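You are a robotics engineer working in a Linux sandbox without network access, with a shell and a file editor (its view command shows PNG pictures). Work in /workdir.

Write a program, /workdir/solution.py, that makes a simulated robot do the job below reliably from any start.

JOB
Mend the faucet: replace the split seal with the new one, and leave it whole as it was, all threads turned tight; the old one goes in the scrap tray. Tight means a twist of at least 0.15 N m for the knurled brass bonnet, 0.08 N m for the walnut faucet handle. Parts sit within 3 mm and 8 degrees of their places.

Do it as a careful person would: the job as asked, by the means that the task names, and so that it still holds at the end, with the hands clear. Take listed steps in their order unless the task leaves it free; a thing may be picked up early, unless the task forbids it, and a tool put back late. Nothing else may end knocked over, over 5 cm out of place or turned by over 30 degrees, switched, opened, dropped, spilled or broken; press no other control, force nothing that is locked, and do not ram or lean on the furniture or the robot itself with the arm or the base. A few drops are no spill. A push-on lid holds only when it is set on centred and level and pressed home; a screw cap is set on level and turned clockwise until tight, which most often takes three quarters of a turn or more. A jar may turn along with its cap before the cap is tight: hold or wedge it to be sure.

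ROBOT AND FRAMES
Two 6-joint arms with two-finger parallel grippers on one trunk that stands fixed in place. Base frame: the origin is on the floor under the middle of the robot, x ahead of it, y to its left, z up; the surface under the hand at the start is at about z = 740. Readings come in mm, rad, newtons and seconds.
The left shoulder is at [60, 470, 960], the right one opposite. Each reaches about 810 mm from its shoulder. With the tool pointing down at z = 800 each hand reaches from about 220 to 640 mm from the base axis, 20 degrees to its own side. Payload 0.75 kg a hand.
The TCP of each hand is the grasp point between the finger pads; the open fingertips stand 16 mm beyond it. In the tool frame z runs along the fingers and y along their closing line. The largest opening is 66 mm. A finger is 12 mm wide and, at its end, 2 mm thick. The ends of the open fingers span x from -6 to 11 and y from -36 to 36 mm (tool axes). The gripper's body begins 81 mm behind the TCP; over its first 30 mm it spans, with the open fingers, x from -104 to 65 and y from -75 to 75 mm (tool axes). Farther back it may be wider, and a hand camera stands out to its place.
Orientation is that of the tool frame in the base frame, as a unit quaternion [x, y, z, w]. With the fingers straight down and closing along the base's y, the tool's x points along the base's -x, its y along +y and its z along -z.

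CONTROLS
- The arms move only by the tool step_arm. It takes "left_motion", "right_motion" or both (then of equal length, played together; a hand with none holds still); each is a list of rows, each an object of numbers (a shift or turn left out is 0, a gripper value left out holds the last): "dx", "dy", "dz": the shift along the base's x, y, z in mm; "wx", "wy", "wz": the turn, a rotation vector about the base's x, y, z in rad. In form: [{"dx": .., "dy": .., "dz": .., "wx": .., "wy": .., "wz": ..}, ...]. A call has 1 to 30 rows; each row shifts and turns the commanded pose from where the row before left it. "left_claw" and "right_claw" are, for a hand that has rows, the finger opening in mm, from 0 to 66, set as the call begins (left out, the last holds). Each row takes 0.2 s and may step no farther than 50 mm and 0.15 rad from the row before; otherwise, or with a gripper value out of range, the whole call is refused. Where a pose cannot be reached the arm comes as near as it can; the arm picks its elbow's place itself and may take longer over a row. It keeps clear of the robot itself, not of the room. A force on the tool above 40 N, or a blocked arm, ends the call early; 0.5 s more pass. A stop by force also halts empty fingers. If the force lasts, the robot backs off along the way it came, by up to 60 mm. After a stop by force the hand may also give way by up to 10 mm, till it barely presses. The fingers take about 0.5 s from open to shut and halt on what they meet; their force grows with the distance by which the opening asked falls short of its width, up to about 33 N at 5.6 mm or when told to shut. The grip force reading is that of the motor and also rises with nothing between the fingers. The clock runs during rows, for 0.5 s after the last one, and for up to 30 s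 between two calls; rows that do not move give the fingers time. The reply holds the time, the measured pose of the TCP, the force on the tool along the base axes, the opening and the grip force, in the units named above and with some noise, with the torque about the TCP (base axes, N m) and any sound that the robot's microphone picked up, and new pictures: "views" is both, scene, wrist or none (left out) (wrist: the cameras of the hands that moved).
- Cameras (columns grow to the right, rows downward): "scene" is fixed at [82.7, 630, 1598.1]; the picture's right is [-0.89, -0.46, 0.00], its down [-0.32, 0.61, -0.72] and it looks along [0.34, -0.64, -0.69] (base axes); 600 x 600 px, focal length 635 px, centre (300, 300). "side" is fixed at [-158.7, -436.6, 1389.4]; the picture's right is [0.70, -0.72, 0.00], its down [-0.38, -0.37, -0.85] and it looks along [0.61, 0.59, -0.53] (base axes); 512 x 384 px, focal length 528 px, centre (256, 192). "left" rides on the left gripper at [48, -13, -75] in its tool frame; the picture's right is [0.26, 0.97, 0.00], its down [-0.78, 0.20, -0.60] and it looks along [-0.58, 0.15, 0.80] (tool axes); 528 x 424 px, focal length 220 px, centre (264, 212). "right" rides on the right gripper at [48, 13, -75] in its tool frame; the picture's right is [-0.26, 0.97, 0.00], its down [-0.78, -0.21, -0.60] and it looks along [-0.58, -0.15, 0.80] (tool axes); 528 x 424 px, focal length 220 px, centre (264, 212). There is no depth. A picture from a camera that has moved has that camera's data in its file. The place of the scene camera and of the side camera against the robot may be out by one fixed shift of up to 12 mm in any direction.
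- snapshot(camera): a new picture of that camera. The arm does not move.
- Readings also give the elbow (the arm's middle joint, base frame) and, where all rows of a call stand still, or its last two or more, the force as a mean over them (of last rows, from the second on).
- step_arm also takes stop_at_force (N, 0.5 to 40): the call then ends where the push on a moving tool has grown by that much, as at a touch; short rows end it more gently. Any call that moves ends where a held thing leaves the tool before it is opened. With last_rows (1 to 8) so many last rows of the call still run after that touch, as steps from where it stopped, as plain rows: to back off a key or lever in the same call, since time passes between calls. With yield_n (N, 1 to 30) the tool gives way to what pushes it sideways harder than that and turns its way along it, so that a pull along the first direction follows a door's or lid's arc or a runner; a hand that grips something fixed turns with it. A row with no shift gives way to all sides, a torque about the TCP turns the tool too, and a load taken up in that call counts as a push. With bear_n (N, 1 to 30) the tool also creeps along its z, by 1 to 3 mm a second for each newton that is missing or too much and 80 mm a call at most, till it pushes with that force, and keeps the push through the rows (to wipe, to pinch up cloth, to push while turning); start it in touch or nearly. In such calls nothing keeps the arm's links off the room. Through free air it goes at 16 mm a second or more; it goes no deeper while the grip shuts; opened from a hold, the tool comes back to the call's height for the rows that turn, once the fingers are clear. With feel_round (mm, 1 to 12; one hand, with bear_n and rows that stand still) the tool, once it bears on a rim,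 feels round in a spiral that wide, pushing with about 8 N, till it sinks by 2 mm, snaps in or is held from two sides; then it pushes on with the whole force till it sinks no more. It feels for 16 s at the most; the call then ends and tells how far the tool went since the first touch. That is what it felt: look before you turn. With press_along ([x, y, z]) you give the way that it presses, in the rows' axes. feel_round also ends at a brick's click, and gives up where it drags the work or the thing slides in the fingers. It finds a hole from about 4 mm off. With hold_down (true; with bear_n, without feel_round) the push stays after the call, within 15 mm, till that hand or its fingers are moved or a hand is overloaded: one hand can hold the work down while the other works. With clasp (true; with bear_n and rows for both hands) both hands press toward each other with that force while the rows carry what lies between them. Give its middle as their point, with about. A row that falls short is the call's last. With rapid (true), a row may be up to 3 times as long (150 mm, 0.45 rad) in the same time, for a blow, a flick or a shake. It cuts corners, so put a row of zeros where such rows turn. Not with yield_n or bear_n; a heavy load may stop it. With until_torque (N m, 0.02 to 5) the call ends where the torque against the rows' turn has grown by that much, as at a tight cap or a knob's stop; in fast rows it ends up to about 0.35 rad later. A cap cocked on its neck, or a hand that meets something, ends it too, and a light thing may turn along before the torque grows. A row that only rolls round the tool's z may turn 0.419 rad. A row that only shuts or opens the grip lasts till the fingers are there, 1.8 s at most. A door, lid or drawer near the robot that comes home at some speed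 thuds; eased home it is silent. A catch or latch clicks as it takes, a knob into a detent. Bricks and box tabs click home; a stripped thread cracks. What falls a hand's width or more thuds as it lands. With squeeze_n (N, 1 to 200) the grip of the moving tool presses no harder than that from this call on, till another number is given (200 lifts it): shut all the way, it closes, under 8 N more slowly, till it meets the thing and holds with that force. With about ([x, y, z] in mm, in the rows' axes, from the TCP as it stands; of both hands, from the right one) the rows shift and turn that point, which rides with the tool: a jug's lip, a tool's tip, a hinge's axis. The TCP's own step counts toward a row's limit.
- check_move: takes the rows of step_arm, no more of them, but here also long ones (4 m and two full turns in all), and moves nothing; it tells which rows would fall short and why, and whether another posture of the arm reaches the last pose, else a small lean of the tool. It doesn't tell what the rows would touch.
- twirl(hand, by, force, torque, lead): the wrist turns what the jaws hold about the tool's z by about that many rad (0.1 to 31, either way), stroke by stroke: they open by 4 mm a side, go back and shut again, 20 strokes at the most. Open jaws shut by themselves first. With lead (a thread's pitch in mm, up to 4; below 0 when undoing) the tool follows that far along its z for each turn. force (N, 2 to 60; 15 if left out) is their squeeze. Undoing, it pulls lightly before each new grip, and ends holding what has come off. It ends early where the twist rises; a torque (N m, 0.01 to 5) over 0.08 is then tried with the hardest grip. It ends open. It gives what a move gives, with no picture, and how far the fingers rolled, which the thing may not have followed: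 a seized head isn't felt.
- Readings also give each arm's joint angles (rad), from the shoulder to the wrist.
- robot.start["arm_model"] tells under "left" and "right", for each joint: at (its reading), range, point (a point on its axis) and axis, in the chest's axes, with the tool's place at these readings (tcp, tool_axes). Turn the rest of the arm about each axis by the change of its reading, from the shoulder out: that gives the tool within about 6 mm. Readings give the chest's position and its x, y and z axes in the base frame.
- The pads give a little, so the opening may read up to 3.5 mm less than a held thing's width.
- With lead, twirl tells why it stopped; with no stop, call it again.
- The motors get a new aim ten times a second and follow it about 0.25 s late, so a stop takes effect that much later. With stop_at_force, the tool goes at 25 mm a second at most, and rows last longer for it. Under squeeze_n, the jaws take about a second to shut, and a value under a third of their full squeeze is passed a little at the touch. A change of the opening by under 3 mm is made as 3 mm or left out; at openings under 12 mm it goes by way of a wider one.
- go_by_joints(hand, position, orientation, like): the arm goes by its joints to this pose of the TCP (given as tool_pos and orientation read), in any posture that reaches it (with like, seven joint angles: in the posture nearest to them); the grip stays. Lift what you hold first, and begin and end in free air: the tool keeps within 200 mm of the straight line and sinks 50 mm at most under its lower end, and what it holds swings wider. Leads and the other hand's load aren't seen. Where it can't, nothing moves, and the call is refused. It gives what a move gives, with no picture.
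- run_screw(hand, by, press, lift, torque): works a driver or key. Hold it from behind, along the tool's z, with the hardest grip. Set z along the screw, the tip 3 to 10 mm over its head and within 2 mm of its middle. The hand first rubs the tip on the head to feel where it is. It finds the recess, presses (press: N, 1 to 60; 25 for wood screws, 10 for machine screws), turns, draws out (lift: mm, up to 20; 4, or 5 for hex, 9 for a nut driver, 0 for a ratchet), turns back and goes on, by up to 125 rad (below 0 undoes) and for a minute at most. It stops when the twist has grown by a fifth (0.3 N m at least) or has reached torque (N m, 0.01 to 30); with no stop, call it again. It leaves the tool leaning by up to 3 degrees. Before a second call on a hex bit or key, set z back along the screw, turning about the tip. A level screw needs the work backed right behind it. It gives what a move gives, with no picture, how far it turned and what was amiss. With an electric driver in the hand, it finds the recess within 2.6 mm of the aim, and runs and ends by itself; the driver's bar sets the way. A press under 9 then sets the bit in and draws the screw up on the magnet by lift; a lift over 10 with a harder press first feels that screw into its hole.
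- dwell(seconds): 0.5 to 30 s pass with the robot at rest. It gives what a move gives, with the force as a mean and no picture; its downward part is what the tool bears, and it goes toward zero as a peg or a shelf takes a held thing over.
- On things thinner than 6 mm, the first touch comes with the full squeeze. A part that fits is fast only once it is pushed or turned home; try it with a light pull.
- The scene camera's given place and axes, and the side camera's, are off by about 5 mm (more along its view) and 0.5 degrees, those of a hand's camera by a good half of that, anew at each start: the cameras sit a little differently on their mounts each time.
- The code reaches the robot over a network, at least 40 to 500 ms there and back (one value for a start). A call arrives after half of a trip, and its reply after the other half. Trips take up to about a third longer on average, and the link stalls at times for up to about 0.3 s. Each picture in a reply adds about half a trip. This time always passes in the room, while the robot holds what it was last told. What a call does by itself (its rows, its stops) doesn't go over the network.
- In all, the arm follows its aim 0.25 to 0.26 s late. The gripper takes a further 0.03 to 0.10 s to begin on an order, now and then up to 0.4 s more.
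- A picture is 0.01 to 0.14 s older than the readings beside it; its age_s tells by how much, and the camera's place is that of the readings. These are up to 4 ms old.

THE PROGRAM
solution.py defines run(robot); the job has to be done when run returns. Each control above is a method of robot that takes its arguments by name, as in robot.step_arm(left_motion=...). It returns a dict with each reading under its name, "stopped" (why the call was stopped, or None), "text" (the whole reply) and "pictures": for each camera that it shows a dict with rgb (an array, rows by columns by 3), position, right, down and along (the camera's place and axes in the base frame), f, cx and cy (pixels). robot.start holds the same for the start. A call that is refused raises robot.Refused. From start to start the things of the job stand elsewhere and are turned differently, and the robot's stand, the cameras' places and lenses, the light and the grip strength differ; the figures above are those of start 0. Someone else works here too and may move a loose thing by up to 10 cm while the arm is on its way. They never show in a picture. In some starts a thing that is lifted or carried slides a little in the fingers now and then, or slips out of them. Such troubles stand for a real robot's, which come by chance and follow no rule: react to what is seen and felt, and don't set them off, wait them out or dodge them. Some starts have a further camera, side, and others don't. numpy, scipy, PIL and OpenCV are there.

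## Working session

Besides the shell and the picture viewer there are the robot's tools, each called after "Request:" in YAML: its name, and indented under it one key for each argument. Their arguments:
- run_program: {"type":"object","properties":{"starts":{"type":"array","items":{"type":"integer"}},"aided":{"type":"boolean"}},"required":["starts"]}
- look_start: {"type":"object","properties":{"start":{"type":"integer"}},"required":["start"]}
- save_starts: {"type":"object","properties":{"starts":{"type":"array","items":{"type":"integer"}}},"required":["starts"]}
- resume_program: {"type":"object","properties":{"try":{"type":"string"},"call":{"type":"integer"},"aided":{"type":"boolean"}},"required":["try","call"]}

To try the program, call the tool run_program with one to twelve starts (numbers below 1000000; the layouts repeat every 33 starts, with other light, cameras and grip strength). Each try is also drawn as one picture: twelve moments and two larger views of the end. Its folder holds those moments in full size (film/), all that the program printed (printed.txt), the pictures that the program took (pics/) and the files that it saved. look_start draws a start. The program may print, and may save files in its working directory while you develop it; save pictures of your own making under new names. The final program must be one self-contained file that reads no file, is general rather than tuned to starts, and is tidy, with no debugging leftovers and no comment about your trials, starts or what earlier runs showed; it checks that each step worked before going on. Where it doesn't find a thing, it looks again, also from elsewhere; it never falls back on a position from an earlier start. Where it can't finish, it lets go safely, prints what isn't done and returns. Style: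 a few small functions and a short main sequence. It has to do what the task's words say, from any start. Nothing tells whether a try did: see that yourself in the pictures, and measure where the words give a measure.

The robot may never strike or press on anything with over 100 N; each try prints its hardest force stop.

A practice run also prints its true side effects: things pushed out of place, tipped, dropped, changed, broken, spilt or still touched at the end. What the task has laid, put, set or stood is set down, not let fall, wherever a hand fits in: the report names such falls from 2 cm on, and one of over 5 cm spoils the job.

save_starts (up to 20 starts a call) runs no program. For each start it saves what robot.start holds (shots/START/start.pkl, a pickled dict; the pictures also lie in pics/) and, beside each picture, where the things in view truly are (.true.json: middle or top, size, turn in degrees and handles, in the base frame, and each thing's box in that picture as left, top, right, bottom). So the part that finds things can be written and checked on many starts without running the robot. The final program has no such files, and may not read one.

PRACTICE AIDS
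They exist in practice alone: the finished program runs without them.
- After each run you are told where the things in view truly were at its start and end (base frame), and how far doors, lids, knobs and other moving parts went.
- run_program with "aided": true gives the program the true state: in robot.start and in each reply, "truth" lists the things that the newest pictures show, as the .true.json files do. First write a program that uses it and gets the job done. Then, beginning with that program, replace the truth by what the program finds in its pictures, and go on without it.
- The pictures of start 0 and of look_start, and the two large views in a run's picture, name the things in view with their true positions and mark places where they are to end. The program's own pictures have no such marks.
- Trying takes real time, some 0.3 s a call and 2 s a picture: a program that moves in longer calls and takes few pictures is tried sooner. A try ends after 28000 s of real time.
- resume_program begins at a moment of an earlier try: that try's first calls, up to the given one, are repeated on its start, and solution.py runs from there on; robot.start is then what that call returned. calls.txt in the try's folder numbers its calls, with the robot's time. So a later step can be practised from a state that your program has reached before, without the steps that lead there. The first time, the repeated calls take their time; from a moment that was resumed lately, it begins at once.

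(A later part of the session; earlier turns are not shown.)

```bash
cd /workdir && grep -n '##' runs/013_start3/notes.txt | head -60; awk '/## screw bonnet/,/## on bonnet/' runs/013_start3/notes.txt | cut -c1-170 | tail -50
```

```text
1:2 ## survey
35:18 ## unscrew handle
109:82 ## held handle
111:83 ## set handle
121:91 ## stands handle
124:92 ## unscrew bonnet
215:172 ## held bonnet
217:173 ## set bonnet
227:181 ## stands bonnet
230:182 ## take friction ring
253:202 ## held friction ring
255:203 ## set friction ring
265:211 ## stands friction ring
268:212 ## take split seal
296:237 ## held split seal
298:238 ## set split seal
308:246 ## stands split seal
314:250 ## survey
343:264 ## pick split seal
356:275 ## held split seal
358:276 ## set split seal
369:285 ## stands split seal
375:289 ## pick new seal
391:303 ## held new seal
393:304 ## put new seal
419:325 ## on new seal
422:326 ## pick friction ring
438:340 ## held friction ring
440:341 ## put friction ring
461:357 ## on friction ring
464:358 ## pick bonnet
478:370 ## held bonnet
480:371 ## put bonnet
499:385 ## screw bonnet
639:512 ## on bonnet
642:513 ## pick handle
658:527 ## held handle
660:528 ## put handle
679:542 ## screw handle
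744:594 ## on handle
476 claw 0 200 w 30.40 26.70
477 move l [ 0.   0.  98.2  1.3  0. ] miss [ 0.6 -0.2 -2.5] dq [-1.3  3.8  1.8  1.7 -6.9 -1.8] F [-8.7, 9.8, 5.9] Tz 0.10 w 30.40
478 move l [ 0.   0.  98.2  1.1  0. ] miss [ 0.6 -0.3 -2.4] dq [ -1.6   3.    3.    2.7  -8.8 -10.6] F [-5.6, 5.6, 7.6] Tz 0.07 w 30.40
479 move l [ 0.   0.  98.1  0.8  0. ] miss [ 0.7 -0.5 -2.4] dq [-0.6  3.8  1.5  0.5 -7.6 -4.9] F [-6.5, 6.7, 5.5] Tz -0.03 w 30.40
480 move l [ 0.   0.  98.   0.5  0. ] miss [ 0.6 -0.5 -2.4] dq [ 0.4  4.1  1.  -1.6 -6.8 -2.4] F [3.4, -5.8, 9.6] Tz -0.02 w 30.40
481 move l [ 0.   0.  97.9  0.3  0. ] miss [ 0.5 -0.6 -2.5] dq [-1.4  5.3 -1.   3.4 -4.8 -7.5] F [-3.6, 4.6, 5.8] Tz 0.08 w 30.40
482 move l [ 0.   0.  97.8  0.   0. ] miss [ 0.5 -0.5 -2.4] dq [ -1.7   5.8  -2.    4.1  -3.5 -11.6] F [-3.5, 3.4, 6.3] Tz 0.01 w 30.40
483 move l [ 0.   0.  97.8 -0.3  0. ] miss [ 0.3 -0.5 -2.3] dq [ -1.    3.7   1.2   3.   -6.5 -12.1] F [-8.6, 11.2, 6.1] Tz 0.02 w 30.40
484 move l [ 0.   0.  97.5 -0.5  0. ] miss [ 0.2 -0.4 -2.4] dq [-1.7  5.4 -1.3  4.7 -3.2 -6.8] F [-1.4, 0.7, 6.9] Tz -0.01 w 30.40
485 move l [ 0.   0.  97.5 -0.8  0. ] miss [ 0.2 -0.5 -2.5] dq [-1.5  4.2  1.2  4.2 -6.1 -9.7] F [-8.6, 10.2, 3.5] Tz 0.03 w 30.40
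486 move l [ 0.   0.  97.5 -1.1  0. ] miss [ 0.  -0.5 -2.3] dq [ -1.4   6.4  -3.4   4.5  -0.3 -11.2] F [0.1, 0.3, 7.7] Tz 0.01 w 30.40
487 move l [ 0.   0.  97.3 -1.3  0. ] miss [ 0.1 -0.3 -2.4] dq [ -2.2   5.6  -1.7   5.9  -1.9 -11.2] F [1.3, -0.9, 6.1] Tz 0.05 w 30.40
488 move l [ 0.   0.  97.2 -1.6  0. ] miss [-0.1 -0.3 -2.4] dq [-1.6  7.1 -4.4  5.   1.8 -9.6] F [-1.2, 2.3, 7.2] Tz 0.04 w 30.40
489 claw 50 200 w 50.40 0.10
490 move l [ 0.   0.  99.6  1.6  0. ] miss [0.6 0.6 1.4] dq [-1.  -3.8  2.1 -1.6 -0.4 -4.7] F [-3.8, 2.4, -0.9] Tz -0.01 w 50.40
491 move l [ 0.   0.  99.6  1.6  0. ] miss [ 0.9 -1.9  2.1] dq [ 1.7 -0.5 -6.5 -2.3  0.2 -1.6] F [10.6, -13.9, -4.3] Tz 0.04 w 50.40
492 move l [ 0.   0.  99.6  1.6  0. ] miss [ 1.1 -1.2  0.9] dq [-0.9  0.1 -3.5  1.8 -2.1  0.7] F [7.3, -9.0, -5.2] Tz 0.03 w 50.40
493 claw 0 200 w 30.40 27.10
494 move l [ 0.   0.  97.   1.3  0. ] miss [ 0.8 -0.1 -2.4] dq [ 0.6  5.6 -1.6 -4.1 -3.3 -6. ] F [-5.4, 7.2, 3.1] Tz -0.01 w 30.40
495 move l [ 0.   0.  97.   1.1  0. ] miss [ 0.6 -0.  -2.5] dq [-2.3  6.5 -3.   3.7 -0.8 -9.1] F [-9.2, 11.6, 2.2] Tz 0.04 w 30.40
496 move l [ 0.   0.  97.   0.8  0. ] miss [ 0.6 -0.2 -2.3] dq [-0.8  2.6  3.4  0.5 -8.5 -3. ] F [-13.1, 15.2, 3.0] Tz 0.07 w 30.40
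497 move l [ 0.   0.  96.8  0.5  0. ] miss [ 0.5 -0.3 -2.4] dq [-0.9  3.7  1.7  1.1 -6.8 -6.3] F [-5.0, 6.1, 5.6] Tz 0.06 w 30.40
498 move l [ 0.   0.  96.7  0.3  0. ] miss [ 0.5 -0.3 -2.4] dq [-0.1  2.7  3.5 -0.6 -8.9 -6.9] F [-5.2, 5.3, 5.0] Tz 0.08 w 30.40
499 move l [ 0.   0.  96.6  0.   0. ] miss [ 0.3 -0.4 -2.4] dq [-0.7  4.1  1.2  1.4 -6.1 -5.2] F [-4.4, 5.2, 4.4] Tz 0.05 w 30.40
500 move l [ 0.   0.  96.5 -0.3  0. ] miss [ 0.3 -0.3 -2.5] dq [-0.8  5.2 -0.7  1.7 -3.7 -8.4] F [0.5, -0.9, 5.2] Tz 0.02 w 30.40
501 move l [ 0.   0.  96.5 -0.5  0. ] miss [ 0.3 -0.4 -2. ] dq [-0.   4.2 -0.7  0.1 -3.8 -9.2] F [-4.3, 3.2, 3.8] Tz 0.08 w 30.40
502 move l [ 0.   0.  96.  -0.8  0. ] miss [ 0.3 -0.5 -2.5] dq [ -0.7   4.4   0.8   2.   -5.9 -10.9] F [-1.0, 0.2, 5.4] Tz 0.05 w 30.40
503 move l [ 0.   0.  96.  -1.1  0. ] miss [ 0.  -0.4 -2.3] dq [-0.6  4.3  0.3  2.7 -4.2 -7.1] F [3.8, -4.7, 9.2] Tz 0.05 w 30.40
504 move l [ 0.   0.  95.9 -1.3  0. ] miss [-0.1 -0.4 -2.4] dq [ -1.6   6.9  -4.2   5.4   1.2 -11.9] F [1.9, -3.7, 8.3] Tz 0.05 w 30.40
505 move l [ 0.   0.  95.7 -1.6  0. ] miss [ 0.  -0.3 -2.5] dq [ -1.9   6.3  -2.6   5.4  -0.7 -18.8] F [3.4, -2.8, 6.2] Tz 0.08 w 30.40
506 claw 50 200 w 50.40 0.10
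507 move l [ 0.   0.  98.2  1.6  0. ] miss [ 0.1  0.6 -1. ] dq [ 0.8 -1.   5.4 -4.  -5.6  4. ] F [-1.6, 1.8, 0.3] Tz -0.01 w 50.40
508 claw 0 200 w 30.60 27.70
509 move l [ 0.   0.  96.6  1.3  0. ] miss [-0.2 -0.6 -2.4] dq [  1.7   4.8  -0.2  -1.7  -4.1 -28.4] F [-4.9, 4.1, 2.3] Tz 0.29 w 30.40
510 move l [ 0.   0.  96.5  1.1  0. ] miss [ 2.2  0.2 -2.3] dq [ -4.8   4.5  -0.    3.1  -8.  -35.7] F [-5.7, 4.2, 4.2] Tz 0.36 w 31.10
510 6.0, 289.9, 1160.0]
right_tool_pos: [254.2, -399.6, 1057.0]
right_orientation: [-0.17, 0.985, 0.009, -0.018]
right_ft_force: [-1.5, -0.2, 0.3]
right_wrist_torque: [0.03, -0.23, -0.03]
right_width: 38.0
right_grasp_force: 0.1
right_joint angles: [0.325, -0.483, 0.0, 2.044, 0.024, 1.616, -0.017]
right_elbow: [-21.9, -498.2, 1252.8]
left joints allow a turn about the tool's z of: [4.014, -1.92]
chest position: [-0.1, 0.1, 959.9]
chest axes: [[1.0, 0.0, 0.0001], [0.0, 1.0, 0.0], [-0.0001, 0.0, 1.0]]
511 claw 50 200 w 49.90 0.20
512 move l [  0.    0.  135.    1.1   0. ] miss [ 2.  -1.7  2.5] dq [ -2.3   6.2 -19.5   3.   11.9  -2. ] F [1.8, -3.0, -7.4] Tz 0.00 w 49.90
512 ## on bonnet
```

```bash
cd /workdir && awk '/## screw handle/,/## on handle/' runs/013_start3/notes.txt | cut -c1-170 | tail -22;  awk '/## unscrew handle/,/## held handle/' runs/013_start3/notes.txt | cut -c1-170 | head -34; head -30 runs/013_start3/calls.txt | cut -c1-200
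```

```text
586 move l [  0.    0.  127.7   1.6   0. ] miss [-0.3 -0.7  0.9] dq [ 0.3  3.3 -8.6  1.9  7.4 -0.9] F [14.2, -17.4, 1.1] Tz 0.02 w 48.80
587 claw 0 200 w 29.70 26.30
588 move l [  0.    0.  124.3   1.3   0. ] miss [-0.2 -0.3 -2.4] dq [ 2.1  6.1 -2.7 -2.8  0.5 -0.9] F [-2.7, 1.9, 6.8] Tz -0.02 w 29.70
589 move l [  0.    0.  124.2   1.1   0. ] miss [-0.3 -0.2 -2.5] dq [ 0.9  6.8 -3.3 -0.1  1.5  1.4] F [-9.6, 11.9, 1.9] Tz -0.01 w 29.70
590 move l [  0.    0.  124.2   0.8   0. ] miss [-0.7 -0.3 -2.4] dq [ 0.2  5.7 -1.8  2.2  0.8 -3.7] F [-5.4, 8.8, 1.2] Tz 0.01 w 29.70
591 move l [  0.    0.  124.2   0.5   0. ] miss [-0.6  0.  -2.4] dq [  0.7   7.7  -5.4   0.3   4.8 -14. ] F [0.9, -1.2, 3.5] Tz 0.08 w 29.70
592 move l [  0.    0.  124.    0.3   0. ] miss [-0.9  0.1 -2.5] dq [ -0.2   6.6  -2.9   2.8   3.3 -31.8] F [1.0, -0.7, 4.1] Tz 0.37 w 29.70
592 elbow: [197.1, 301.8, 1176.0]
right_tool_pos: [254.1, -399.6, 1056.9]
right_orientation: [-0.17, 0.985, 0.009, -0.018]
right_ft_force: [-1.4, 0.2, 0.7]
right_wrist_torque: [0.03, -0.27, 0.0]
right_width: 38.0
right_grasp_force: 0.0
right_joint angles: [0.325, -0.483, 0.0, 2.044, 0.024, 1.616, -0.017]
right_elbow: [-21.9, -498.2, 1252.8]
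left joints allow a turn about the tool's z of: [3.316, -2.793]
chest position: [0.0, 0.1, 959.9]
chest axes: [[1.0, 0.0, 0.0], [0.0, 1.0, 0.0], [0.0, 0.0, 1.0]]
593 claw 49.00 200 w 48.80 0.00
594 move l [  0.    0.  171.    0.3   0. ] miss [ 2.4 -1.8  3.1] dq [ -2.8   1.3 -12.8   2.3   1.5  -3.9] F [2.0, -2.6, -6.1] Tz 0.00 w 48.80
594 ## on handle
18 ## unscrew handle
18 stance 0 1.60
19 claw 55.00 200 w 55.00 0.10
20 move l [-78.7 105.4 228.    0.   -0.1] miss [ 0.9 -1.6 -0.2] dq [  1.6   7.9 -10.4  -1.1   4.1  -3.5] F [1.7, -2.1, -5.5] Tz 0.01 w 55.00
21 move l [  0.   0. 228.   0.   0.] miss [0.1 0.6 0. ] dq [-4.4  1.9 -3.5  7.   4.2  0.4] F [-13.6, 16.8, -8.6] Tz 0.00 w 55.00
22 move l [  0.   0. 171.   0.   0.] miss [ 0.8 -0.6  6.1] dq [-1.4 -6.7 -8.7  1.5  6.2  2.2] F [14.4, -17.8, 3.4] Tz -0.01 w 55.00
23 view 8 unscrew handle
23 plate 165 165
23 errors 8 med 0.08 [-35.8  -0.3  -2.6] [ 0.2 -0.2  2.8  0.2 -0.1 -3.9 -2.1 -1. ] [ 3.4 -5.1 -8.8] [-0.1  0.3 -0.1]
24 move l [  0.   0. 126.   0.   0.] miss [ 0.9 -0.2  3.9] dq [ -0.2  -0.1 -13.1  -1.7  12.3  -4.1] F [-5.3, 6.3, 1.0] Tz 0.03 w 55.00
25 view 9 unscrew handle
26 move l [  0.    0.  126.   -1.6   0. ] miss [ 0.3 -0.9  2.7] dq [  1.  -12.   11.7  -0.8 -12.4  -1.3] F [-6.6, 6.9, -2.1] Tz 0.03 w 55.00
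27 move l [  0.    0.  126.   -1.6   0. ] miss [1.2 0.5 2.7] dq [ -2.7 -11.4  10.9   0.4  -9.6   3.1] F [11.7, -15.6, 0.2] Tz 0.00 w 55.00
28 move l [  0.    0.  126.   -1.6   0. ] miss [1.1 0.3 2.6] dq [ -2.6 -13.   14.    1.1 -12.8  -0.7] F [13.0, -15.7, 0.4] Tz -0.04 w 55.00
29 claw 0 200 w 29.90 27.10
30 move l [  0.    0.  126.   -1.6   0. ] miss [ 0.3 -0.2  2.1] dq [ 0.5  0.8 -8.5 -1.3  8.  21. ] F [15.6, -18.9, -0.3] Tz -0.16 w 29.90
31 move l [  0.    0.  126.   -1.5   0. ] miss [ 0.3 -0.5  2. ] dq [-0.6 -0.4 -5.9  1.3  4.7 17.1] F [-1.1, 2.5, -11.1] Tz -0.12 w 29.90
32 move l [  0.    0.  126.   -1.5   0. ] miss [ 0.3 -0.5  1.9] dq [-1.1  2.  -9.7  2.5  8.2 16.2] F [-3.2, 3.7, -15.2] Tz -0.15 w 29.90
33 move l [  0.    0.  126.   -1.5   0. ] miss [ 0.3 -0.5  1.9] dq [-1.  -5.5  3.1  2.  -3.7 18.2] F [-11.0, 14.3, -0.1] Tz -0.16 w 29.90
34 move l [  0.    0.  126.   -1.4   0. ] miss [ 0.4 -0.5  1.9] dq [ 0.5 -3.6 -0.3 -1.  -0.9 14.6] F [16.3, -17.8, -0.6] Tz -0.18 w 29.90
35 move l [  0.    0.  126.   -1.3   0. ] miss [ 0.3 -0.3  1.9] dq [ 0.5  0.2 -6.8 -1.1  6.1  8.3] F [12.3, -15.0, 0.0] Tz -0.18 w 29.70
36 move l [  0.    0.  126.   -1.2   0. ] miss [ 0.7 -0.5  1.7] dq [ 0.8 -0.5 -5.  -2.5  2.6  7.8] F [-5.3, 5.9, -15.6] Tz -0.03 w 29.70
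37 move l [  0.   0. 126.  -1.   0.] miss [ 0.4 -0.4  1.7] dq [ 0.3 -4.   1.1 -0.8 -2.   4.1] F [-1.6, 3.3, -0.4] Tz 0.02 w 29.70
38 move l [  0.    0.  126.8   1.6   0. ] miss [ 0.2 -0.3  1.9] dq [ -1.8   5.  -15.2   3.6  14.    1.7] F [3.4, -4.5, -2.2] Tz 0.00 w 29.70
39 move l [  0.    0.  133.8   1.6   0. ] miss [ 0.9 -0.9  8.7] dq [ -1.8 -11.4  -9.4   2.5   9.5   0.7] F [-10.9, 14.0, -3.2] Tz 0.01 w 29.90
39 stroke 0 rise 1.23
40 move l [  0.    0.  126.8   1.6   0. ] miss [ 0.5 -0.3  1.9] dq [ -0.7   2.2 -10.2   0.4   8.8  -1.6] F [14.4, -17.2, 0.9] Tz -0.07 w 29.70
41 claw 49.00 200 w 48.80 0.00
42 move l [  0.    0.  126.8  -1.6   0. ] miss [-0.6 -0.3  4.2] dq [  1.4 -11.9   6.7  -0.4  -2.8  -6.9] F [4.1, -4.7, 4.3] Tz -0.04 w 48.80
43 move l [  0.    0.  126.8  -1.6   0. ] miss [-1.2  0.6  1.3] dq [-0.3 -4.1  2.8  2.6  2.7 -2.5] F [14.9, -17.5, 0.6] Tz -0.01 w 48.80
44 move l [  0.    0.  126.8  -1.6   0. ] miss [ 1.  -2.4  0.8] dq [-0.9  0.1 -2.9  4.2 -5.9  0.9] F [3.9, -4.3, -5.0] Tz 0.03 w 48.80
45 claw 0 200 w 29.70 26.60
46 move l [  0.    0.  127.6   1.6   0. ] miss [-0.1 -0.2  0.3] dq [-0.6  3.9 -7.7  1.8  7.   2.4] F [-5.9, 7.7, -3.6] Tz 0.01 w 29.70
47 move l [  0.    0.  134.6   1.6   0. ] miss [ 0.7 -0.9  7.1] dq [  0.  -16.8   5.3  -0.1  -4.9  -2.8] F [-13.1, 15.5, -2.5] Tz 0.00 w 29.90
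1 1.8 s go_by_joints
2 3.3 s go_by_joints
3 4.5 s step_arm
4 4.9 s snapshot
5 8.4 s step_arm
6 8.7 s snapshot
7 12.8 s step_arm
8 13.0 s snapshot
9 17.2 s step_arm
10 17.5 s snapshot
11 21.7 s step_arm
12 22.0 s snapshot
13 24.4 s step_arm
14 24.6 s snapshot
15 27.0 s step_arm
16 27.3 s snapshot
17 29.7 s step_arm
18 29.9 s snapshot
19 32.1 s step_arm
20 33.5 s step_arm
21 35.7 s step_arm
22 37.3 s step_arm
23 37.5 s snapshot
24 39.3 s step_arm
25 39.5 s snapshot
26 43.3 s step_arm
27 44.5 s step_arm
28 45.6 s step_arm
29 48.2 s step_arm
30 49.4 s step_arm
```

```bash
cd /workdir && sed -n '268,300p;375,463p' runs/013_start3/notes.txt | cut -c1-150 | grep -v 'errors\|view'
```

```text
212 ## take split seal
213 claw 38 200 w 37.50 0.00
214 move l [  2.7 154.5 160.    0.    0. ] miss [ 1.6 -2.   0.6] dq [ -0.2   6.5 -11.6   3.5   4.4  -5.7] F [1.4, -1.5, -7.0] Tz 0.11 w 37.50
215 move l [  0.   0. 160.   0.   0.] miss [2.1 1.4 0.8] dq [-5.8  4.1 -9.9  2.1 10.3  0.9] F [-11.4, 12.7, -1.5] Tz 0.02 w 37.50
216 move l [  0.   0. 151.   0.   0.] miss [-0.7 -0.5  3.4] dq [ 2.3 -1.5 -8.9 -1.5 11.7  7. ] F [0.2, -1.3, 4.0] Tz -0.05 w 37.50
217 plate 163 164
218 move l [  0.   0. 100.   0.   0.] miss [-1.9 -0.6  0.6] dq [ 2.5 -6.2  9.2  2.8 -6.8  3.3] F [1.1, -0.9, 4.8] Tz -0.08 w 37.50
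219 move l [  0.   0. 100.   0.   0.] miss [-0.4 -1.   2.9] dq [ 1.3 -5.8  0.2  1.5  0.3 -6. ] F [5.8, -7.1, -2.9] Tz -0.06 w 37.50
220 move l [  0.   0. 100.   0.   0.] miss [ 0.3 -0.5  3.6] dq [ 0.3 -6.  -1.9 -0.4  3.3  0.9] F [13.3, -15.6, -2.8] Tz -0.06 w 37.50
221 move l [  0.   0. 100.   0.   0.] miss [-0.6  0.9 -1.7] dq [-0.9 -2.8 11.   1.8 -9.2  1.7] F [4.4, -5.5, -6.5] Tz 0.05 w 37.50
222 move l [  0.   0. 100.   0.   0.] miss [ 0.9 -0.9  1.7] dq [-0.4  0.3 -6.7  0.4  3.8 -4.6] F [5.2, -6.0, -5.2] Tz 0.03 w 37.50
223 move l [  0.   0. 100.   0.   0.] miss [ 0.6  0.2 -0.5] dq [-1.1  1.5 -1.1 -0.3 -0.5  0.9] F [3.0, -3.1, -6.2] Tz 0.00 w 37.50
224 move l [  0.   0. 100.   0.   0.] miss [-1.1  0.  -1.6] dq [ 2.7  2.   1.8 -2.9 -0.7  7.2] F [-9.2, 11.8, -0.7] Tz 0.00 w 37.50
225 move l [  0.   0. 100.   0.   0.] miss [-0.2 -2.   1.6] dq [ 0.8 -3.8  1.1  4.6 -6.4  1.3] F [0.8, -1.7, 3.7] Tz 0.01 w 37.50
227 claw 0 15 w 18.60 12.50
229 move l [  0.    0.  105.3   0.    0. ] miss [ 0.3 -0.5  1.8] dq [ 0.1 -3.5  0.   0.  -1.1  1.2] F [0.4, 0.4, -7.2] Tz 0.02 w 18.60
230 move l [  0.    0.  110.6   0.    0. ] miss [ 0.1 -0.5  3.1] dq [-0.1 -7.7  3.1  1.2 -2.6 -0.2] F [2.4, -2.4, -9.3] Tz 0.01 w 18.60
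231 move l [  0.    0.  114.5   0.    0. ] miss [ 0.5 -0.5  1.3] dq [-0.6 -1.  -2.6  1.3  1.  -1.3] F [1.9, -2.1, -8.1] Tz 0.04 w 18.60
232 move l [  0.    0.  120.2   0.    0. ] miss [ 0.5 -0.2  0.2] dq [-0.1  2.2 -4.6 -1.2  3.3 -1.1] F [6.7, -8.2, -6.7] Tz -0.03 w 18.60
233 move l [  0.   0. 127.   0.   0.] miss [ 0.5 -0.2 -1.8] dq [-0.2  4.1 -1.1 -0.8 -2.1 -1. ] F [-3.1, 2.9, -6.2] Tz 0.04 w 18.60
234 move l [  0.    0.  135.8   0.    0. ] miss [ 0.1 -0.7  0.2] dq [ 0.5  0.7 -2.   0.5 -0.6  0.6] F [1.7, -3.2, -7.7] Tz 0.04 w 18.60
235 move l [  0.    0.  142.6   0.    0. ] miss [-0.1 -0.3  0.6] dq [-0.1  0.1 -2.2  1.5  2.  -1.3] F [1.9, -2.9, -7.3] Tz 0.01 w 18.60
236 move l [  0.   0. 149.   0.   0.] miss [-0.2 -0.6  0.2] dq [ 0.2  1.3 -3.   1.7  1.7 -2.2] F [2.2, -2.6, -6.9] Tz 0.05 w 18.60
237 move l [  0.   0. 158.   0.   0.] miss [0.1 0.3 0. ] dq [ 1.1 -4.1  7.1 -4.1 -7.   4.6] F [1.3, -2.7, -6.3] Tz 0.04 w 18.60
237 ## held split seal
238 ## set split seal
238 plan 2.80 [-142.  -140.     0.     1.4    0. ]
239 move l [-142.  -140.   160.     1.4    0. ] miss [0.1 1.3 1. ] dq [ -3.2 -30.9  56.5   6.2 -33.8   2.9] F [-7.8, 22.5, -3.4] Tz -0.03 w 18.60
289 ## pick new seal
289 plan 0.91 [-91. -97.   0.   0.   0.]
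290 claw 38 200 w 38.40 0.10
291 move l [-91. -97. 160.   0.   0.] miss [-0.7 -0.2 -0.7] dq [ 2.1  3.6 -4.4 -2.   4.   0.3] F [-9.3, 20.1, -2.8] Tz 0.06 w 38.40
292 move l [-91. -97.  45.   0.   0.] miss [ 1.1 -3.7  5.8] dq [  0.    1.5 -23.3   2.5  15.2   0.8] F [-0.3, 2.3, 3.9] Tz -0.03 w 38.40
294 move l [-91. -97.  12.   0.   0.] miss [-0.8  2.4 -0.3] dq [-0.2 -1.8  4.9 -0.8  5.9 -2.5] F [-7.0, 15.0, 3.9] Tz -0.04 w 38.40
295 move l [-91. -97.   0.   0.   0.] miss [ 1.  -0.8  3. ] dq [ 0.3 -2.5 -6.  -3.6  6.7  5.5] F [0.6, -1.4, 4.4] Tz -0.01 w 38.40
296 move l [-91. -97.   0.   0.   0.] miss [-0.6  2.2 -2.4] dq [ -0.3  -3.5  15.9  -0.8 -10.7   2.5] F [-2.8, 6.8, -3.4] Tz 0.06 w 38.40
297 move l [-91. -97.   0.   0.   0.] miss [0.1 0.7 1.1] dq [-0.3 -2.8  1.8 -1.1  2.6  3.5] F [7.2, -14.6, -2.6] Tz -0.03 w 38.40
298 move l [-91. -97.   0.   0.   0.] miss [ 1.2 -1.8  2.7] dq [-1.1 -4.3 -1.2  1.4 -3.7 -1. ] F [3.1, -6.6, -5.1] Tz -0.02 w 38.40
299 move l [-91. -97.   0.   0.   0.] miss [-2.5  0.6 -0.4] dq [ 3.1 -3.8  9.   1.9 -2.8 -4.6] F [0.2, -1.2, -4.0] Tz -0.02 w 38.40
300 move l [-91. -97.   0.   0.   0.] miss [-0.2  0.5  0.7] dq [-0.6 -1.4  0.2  1.7  3.6 -2.3] F [7.5, -16.2, -4.0] Tz 0.00 w 38.40
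302 claw 0 15 w 13.80 14.20
303 move l [-91. -97.  40.   0.   0.] miss [ 1.1 -1.2  4.8] dq [ -0.  -10.6   3.9  -2.5  -3.8  -0.8] F [0.9, -2.5, -8.8] Tz -0.01 w 13.80
303 ## held new seal
304 ## put new seal
305 move l [-92.1 -95.8 160.    0.    0. ] miss [-0.4  0.   1.9] dq [ 1.  -4.1  1.2 -0.9  0.8 -1.3] F [0.5, -3.6, -6.5] Tz 0.01 w 13.80
306 move l [  0.   0. 160.   0.   0.] miss [ 0.  -3.3 -0. ] dq [  3.   14.2 -24.8   2.   14.9   1.1] F [13.2, -16.2, -0.2] Tz 0.01 w 13.80
307 move l [  0.   0. 158.   0.   0.] miss [ 1.3 -1.7  1.8] dq [  0.3   6.6 -17.8  -0.8  10.2  -0.1] F [-2.9, 4.8, 2.3] Tz -0.07 w 13.80
308 plate 163 165
309 move l [  0.   0. 146.   0.   0.] miss [1.7 0.4 0.5] dq [-2.6 -2.1  1.8 -1.2 -4.9 -4.2] F [0.7, -1.2, 4.4] Tz 0.02 w 13.80
310 move l [  0.   0. 146.   0.   0.] miss [1.4 0.4 1.5] dq [-2.4 -1.9 -1.9 -0.3  0.3 -3.8] F [10.5, -12.9, -2.4] Tz 0.04 w 13.80
311 move l [  0.   0. 146.   0.   0.] miss [-0.   0.8 -0.6] dq [-1.5  2.  -1.3  1.4  3.8 -0.6] F [8.9, -11.3, -1.8] Tz 0.02 w 13.80
312 move l [  0.   0. 146.   0.   0.] miss [-0.3  0.1  1.9] dq [ 0.9 -3.4 -0.5 -1.2  2.9 -0.3] F [-8.1, 9.0, -0.4] Tz 0.06 w 13.80
313 move l [  0.   0. 146.   0.   0.] miss [-0.4 -0.1  1.4] dq [ 1.2 -2.8  0.  -1.1  1.6  2.7] F [8.8, -9.9, -3.9] Tz 0.04 w 13.80
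314 move l [  0.   0. 146.   0.   0.] miss [ 0.7 -0.2  1.3] dq [-0.7 -2.  -1.1 -0.3 -0.5 -2.2] F [1.8, -2.5, -6.8] Tz 0.03 w 13.80
315 truly [ -1.   1. 146.] thought [ -0.7   0.2 144.7]
316 move l [  0.    0.  137.7   0.    0. ] miss [-0.6  0.7 -0.4] dq [-0.6 -3.3  7.3  1.5 -4.3  7.7] F [-2.7, 4.4, 2.0] Tz 0.00 w 17.00
317 move l [  0.    0.  131.1   0.    0. ] miss [-0.1  1.1  1.9] dq [-1.1 -3.  -1.2 -0.   6.8  0.4] F [-7.0, 7.4, 0.6] Tz 0.03 w 18.40
318 move l [  0.    0.  122.2   0.    0. ] miss [-0.1  1.2 -0.6] dq [-0.8 -2.7  6.9 -1.1 -3.4  1.9] F [1.1, -0.4, 4.7] Tz 0.01 w 18.40
319 move l [  0.    0.  115.8   0.    0. ] miss [-0.8  1.1 -0.5] dq [-0.5 -2.9  7.1  1.2 -2.3 -3.5] F [1.8, -2.3, 4.1] Tz -0.01 w 18.40
320 move l [  0.    0.  109.3   0.    0. ] miss [-1.4  0.9 -1.6] dq [ 1.7 -3.7 12.2 -1.6 -7.7  2. ] F [0.2, -1.7, 5.4] Tz 0.00 w 18.40
321 move l [  0.    0.  103.9   0.    0. ] miss [-1.4  1.7 -0.5] dq [-0.6 -8.4 17.1  1.8 -9.6 -0.4] F [2.1, -2.0, 4.7] Tz -0.02 w 18.40
322 move l [ 0.  0. 98.  0.  0.] miss [-0.8  1.1 -3.1] dq [ 0.4  0.9  9.3 -1.3 -7.6  2.5] F [-0.7, 0.6, 2.3] Tz 0.03 w 18.40
323 truly [  0.   0. 103.] thought [  0.8  -1.1 101.1]
324 claw 38 200 w 38.40 0.00
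325 move l [  0.   0. 145.   0.   0.] miss [ 1.3 -1.6  0.4] dq [-1.4  3.5 -7.6  3.3 -1.  -6. ] F [2.0, -2.4, -5.9] Tz 0.04 w 38.40
325 ## on new seal
326 truly [  0.   0. 100.]
326 ## pick friction ring
326 plan 0.00 [  3. 156.   0.   0.   0.]
327 claw 38 200 w 38.40 0.10
328 move l [ -1.3   1.6 160.    0.    0. ] miss [ 0.3 -0.7 -0.6] dq [ 0.7  6.2 -8.8 -0.8  5.9  4.4] F [4.9, -7.9, -5.1] Tz 0.03 w 38.40
329 move l [  3. 156. 160.   0.   0.] miss [-2.3 -0.  -3. ] dq [ 1.7  1.8  8.2  3.8 -4.6 -1. ] F [12.0, -7.6, -0.2] Tz -0.01 w 38.40
330 move l [  3. 156.  45.   0.   0.] miss [-0.6 -1.4 -1.7] dq [ 2.1  7.7 -6.6  3.5  4.7 -0.2] F [1.1, -0.4, 4.8] Tz 0.00 w 38.40
332 move l [  3. 156.  12.   0.   0.] miss [ 0.3 -0.7  1.4] dq [ 0.5 -5.5  4.1  1.1 -5.9  1.1] F [-0.8, 0.5, 4.3] Tz -0.07 w 38.40
333 move l [  3. 156.   0.   0.   0.] miss [ 1.6 -0.8  2.1] dq [-1.8 -7.4  4.3  2.6 -9.3 -0.9] F [-6.3, 5.5, 4.6] Tz -0.10 w 38.40
334 move l [  3. 156.   0.   0.   0.] miss [-1.3  1.6 -0. ] dq [-1.4 -3.   6.3  0.7 -0.5 -2.9] F [7.6, -6.3, -6.8] Tz -0.04 w 38.40
335 move l [  3. 156.   0.   0.   0.] miss [-1.3  1.6 -0. ] dq [-1.4 -3.   6.3  0.7 -0.5 -2.9] F [8.3, -5.9, -7.3] Tz -0.05 w 38.40
336 move l [  3. 156.   0.   0.   0.] miss [-1.4  1.5 -0.6] dq [-0.6  0.6  2.1 -0.3  4.5 -1.2] F [9.6, -7.8, -7.5] Tz -0.03 w 38.40
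337 move l [  3. 156.   0.   0.   0.] miss [ 0.3  0.1 -0.2] dq [-0.3  0.4  0.1 -1.1 -1.6 -0.4] F [8.7, -6.0, -9.2] Tz 0.05 w 38.40
339 claw 0 15 w 18.40 15.90
340 move l [  3. 156.  40.   0.   0.] miss [-3.4  2.2 -3. ] dq [-0.8  0.6 12.1  4.2 -5.   0.3] F [1.1, -1.1, -7.7] Tz 0.10 w 18.40
340 ## held friction ring
341 ## put friction ring
342 move l [  6.4 153.8 160.    0.    0. ] miss [ 0.5  0.2 -1.8] dq [ 0.4  6.5 -3.2 -3.   2.  -0.8] F [1.5, -1.4, -7.2] Tz 0.04 w 18.40
343 move l [  0.   0. 160.   0.   0.] miss [ 1.4  0.5 -1.3] dq [-4.2  6.2 -6.5  3.7  4.1  0.2] F [-11.0, 13.7, -2.7] Tz 0.01 w 18.40
344 move l [  0.   0. 158.   0.   0.] miss [-2.1  1.7 -1.2] dq [ 0.4 -1.9  7.3  1.8  3.5  0.8] F [-8.0, 9.3, 0.0] Tz -0.03 w 18.40
345 plate 162 163
346 move l [  0.   0. 146.   0.   0.] miss [ 0.  -1.4  2. ] dq [ 1.6 -0.6 -5.6 -0.   2.3  5.1] F [0.0, -0.9, 5.2] Tz 0.02 w 18.40
347 move l [  0.   0. 146.   0.   0.] miss [ 0.6 -1.9  2. ] dq [ 1.3 -1.7 -3.8  0.1 -2.9  4.6] F [-9.3, 9.9, -2.7] Tz -0.02 w 18.40
348 move l [  0.   0. 146.   0.   0.] miss [-0.7  1.2 -0.8] dq [ 0.1 -1.8  6.1 -1.  -1.   3.3] F [6.4, -6.3, -2.3] Tz -0.02 w 18.40
349 move l [  0.   0. 146.   0.   0.] miss [ 1.1 -1.3  3. ] dq [ -0.8   0.4 -11.1   1.5   6.2  -3.6] F [10.7, -11.7, -2.0] Tz -0.01 w 18.40
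350 move l [  0.   0. 146.   0.   0.] miss [ 1.2 -1.5  2.2] dq [-0.4  0.4 -8.2  0.8  1.3  1.1] F [1.6, -2.5, -6.8] Tz 0.04 w 18.40
351 move l [  0.   0. 146.   0.   0.] miss [ 1.1  0.2 -1.1] dq [-1.   0.5  2.8 -1.9 -6.2  0.4] F [-0.5, -0.5, -5.8] Tz 0.03 w 18.40
352 truly [  0.  -1. 147.] thought [ -1.1  -0.2 147.1]
353 move l [  0.    0.  140.1   0.    0. ] miss [-0.3  0.9 -1.8] dq [-1.1  2.   2.6  1.3 -0.  -6.2] F [-5.1, 4.7, 4.4] Tz 0.00 w 18.40
354 move l [  0.    0.  134.9   0.    0. ] miss [-0.8  1.4 -4.4] dq [-0.6  3.7  8.5  0.4 -5.1 -3.2] F [1.3, -1.8, 8.7] Tz 0.02 w 18.40
355 truly [  1.  -2. 136.] thought [  0.8  -1.4 139.3]
356 claw 38 200 w 38.40 0.10
357 move l [  0.   0. 154.   0.   0.] miss [-0.4 -0.6  1.6] dq [ 1.5 -5.2  3.7 -0.6 -4.3  3.2] F [6.7, -9.1, -3.7] Tz 0.02 w 38.40
357 ## on friction ring
358 truly [  2.  -3. 128.]
```

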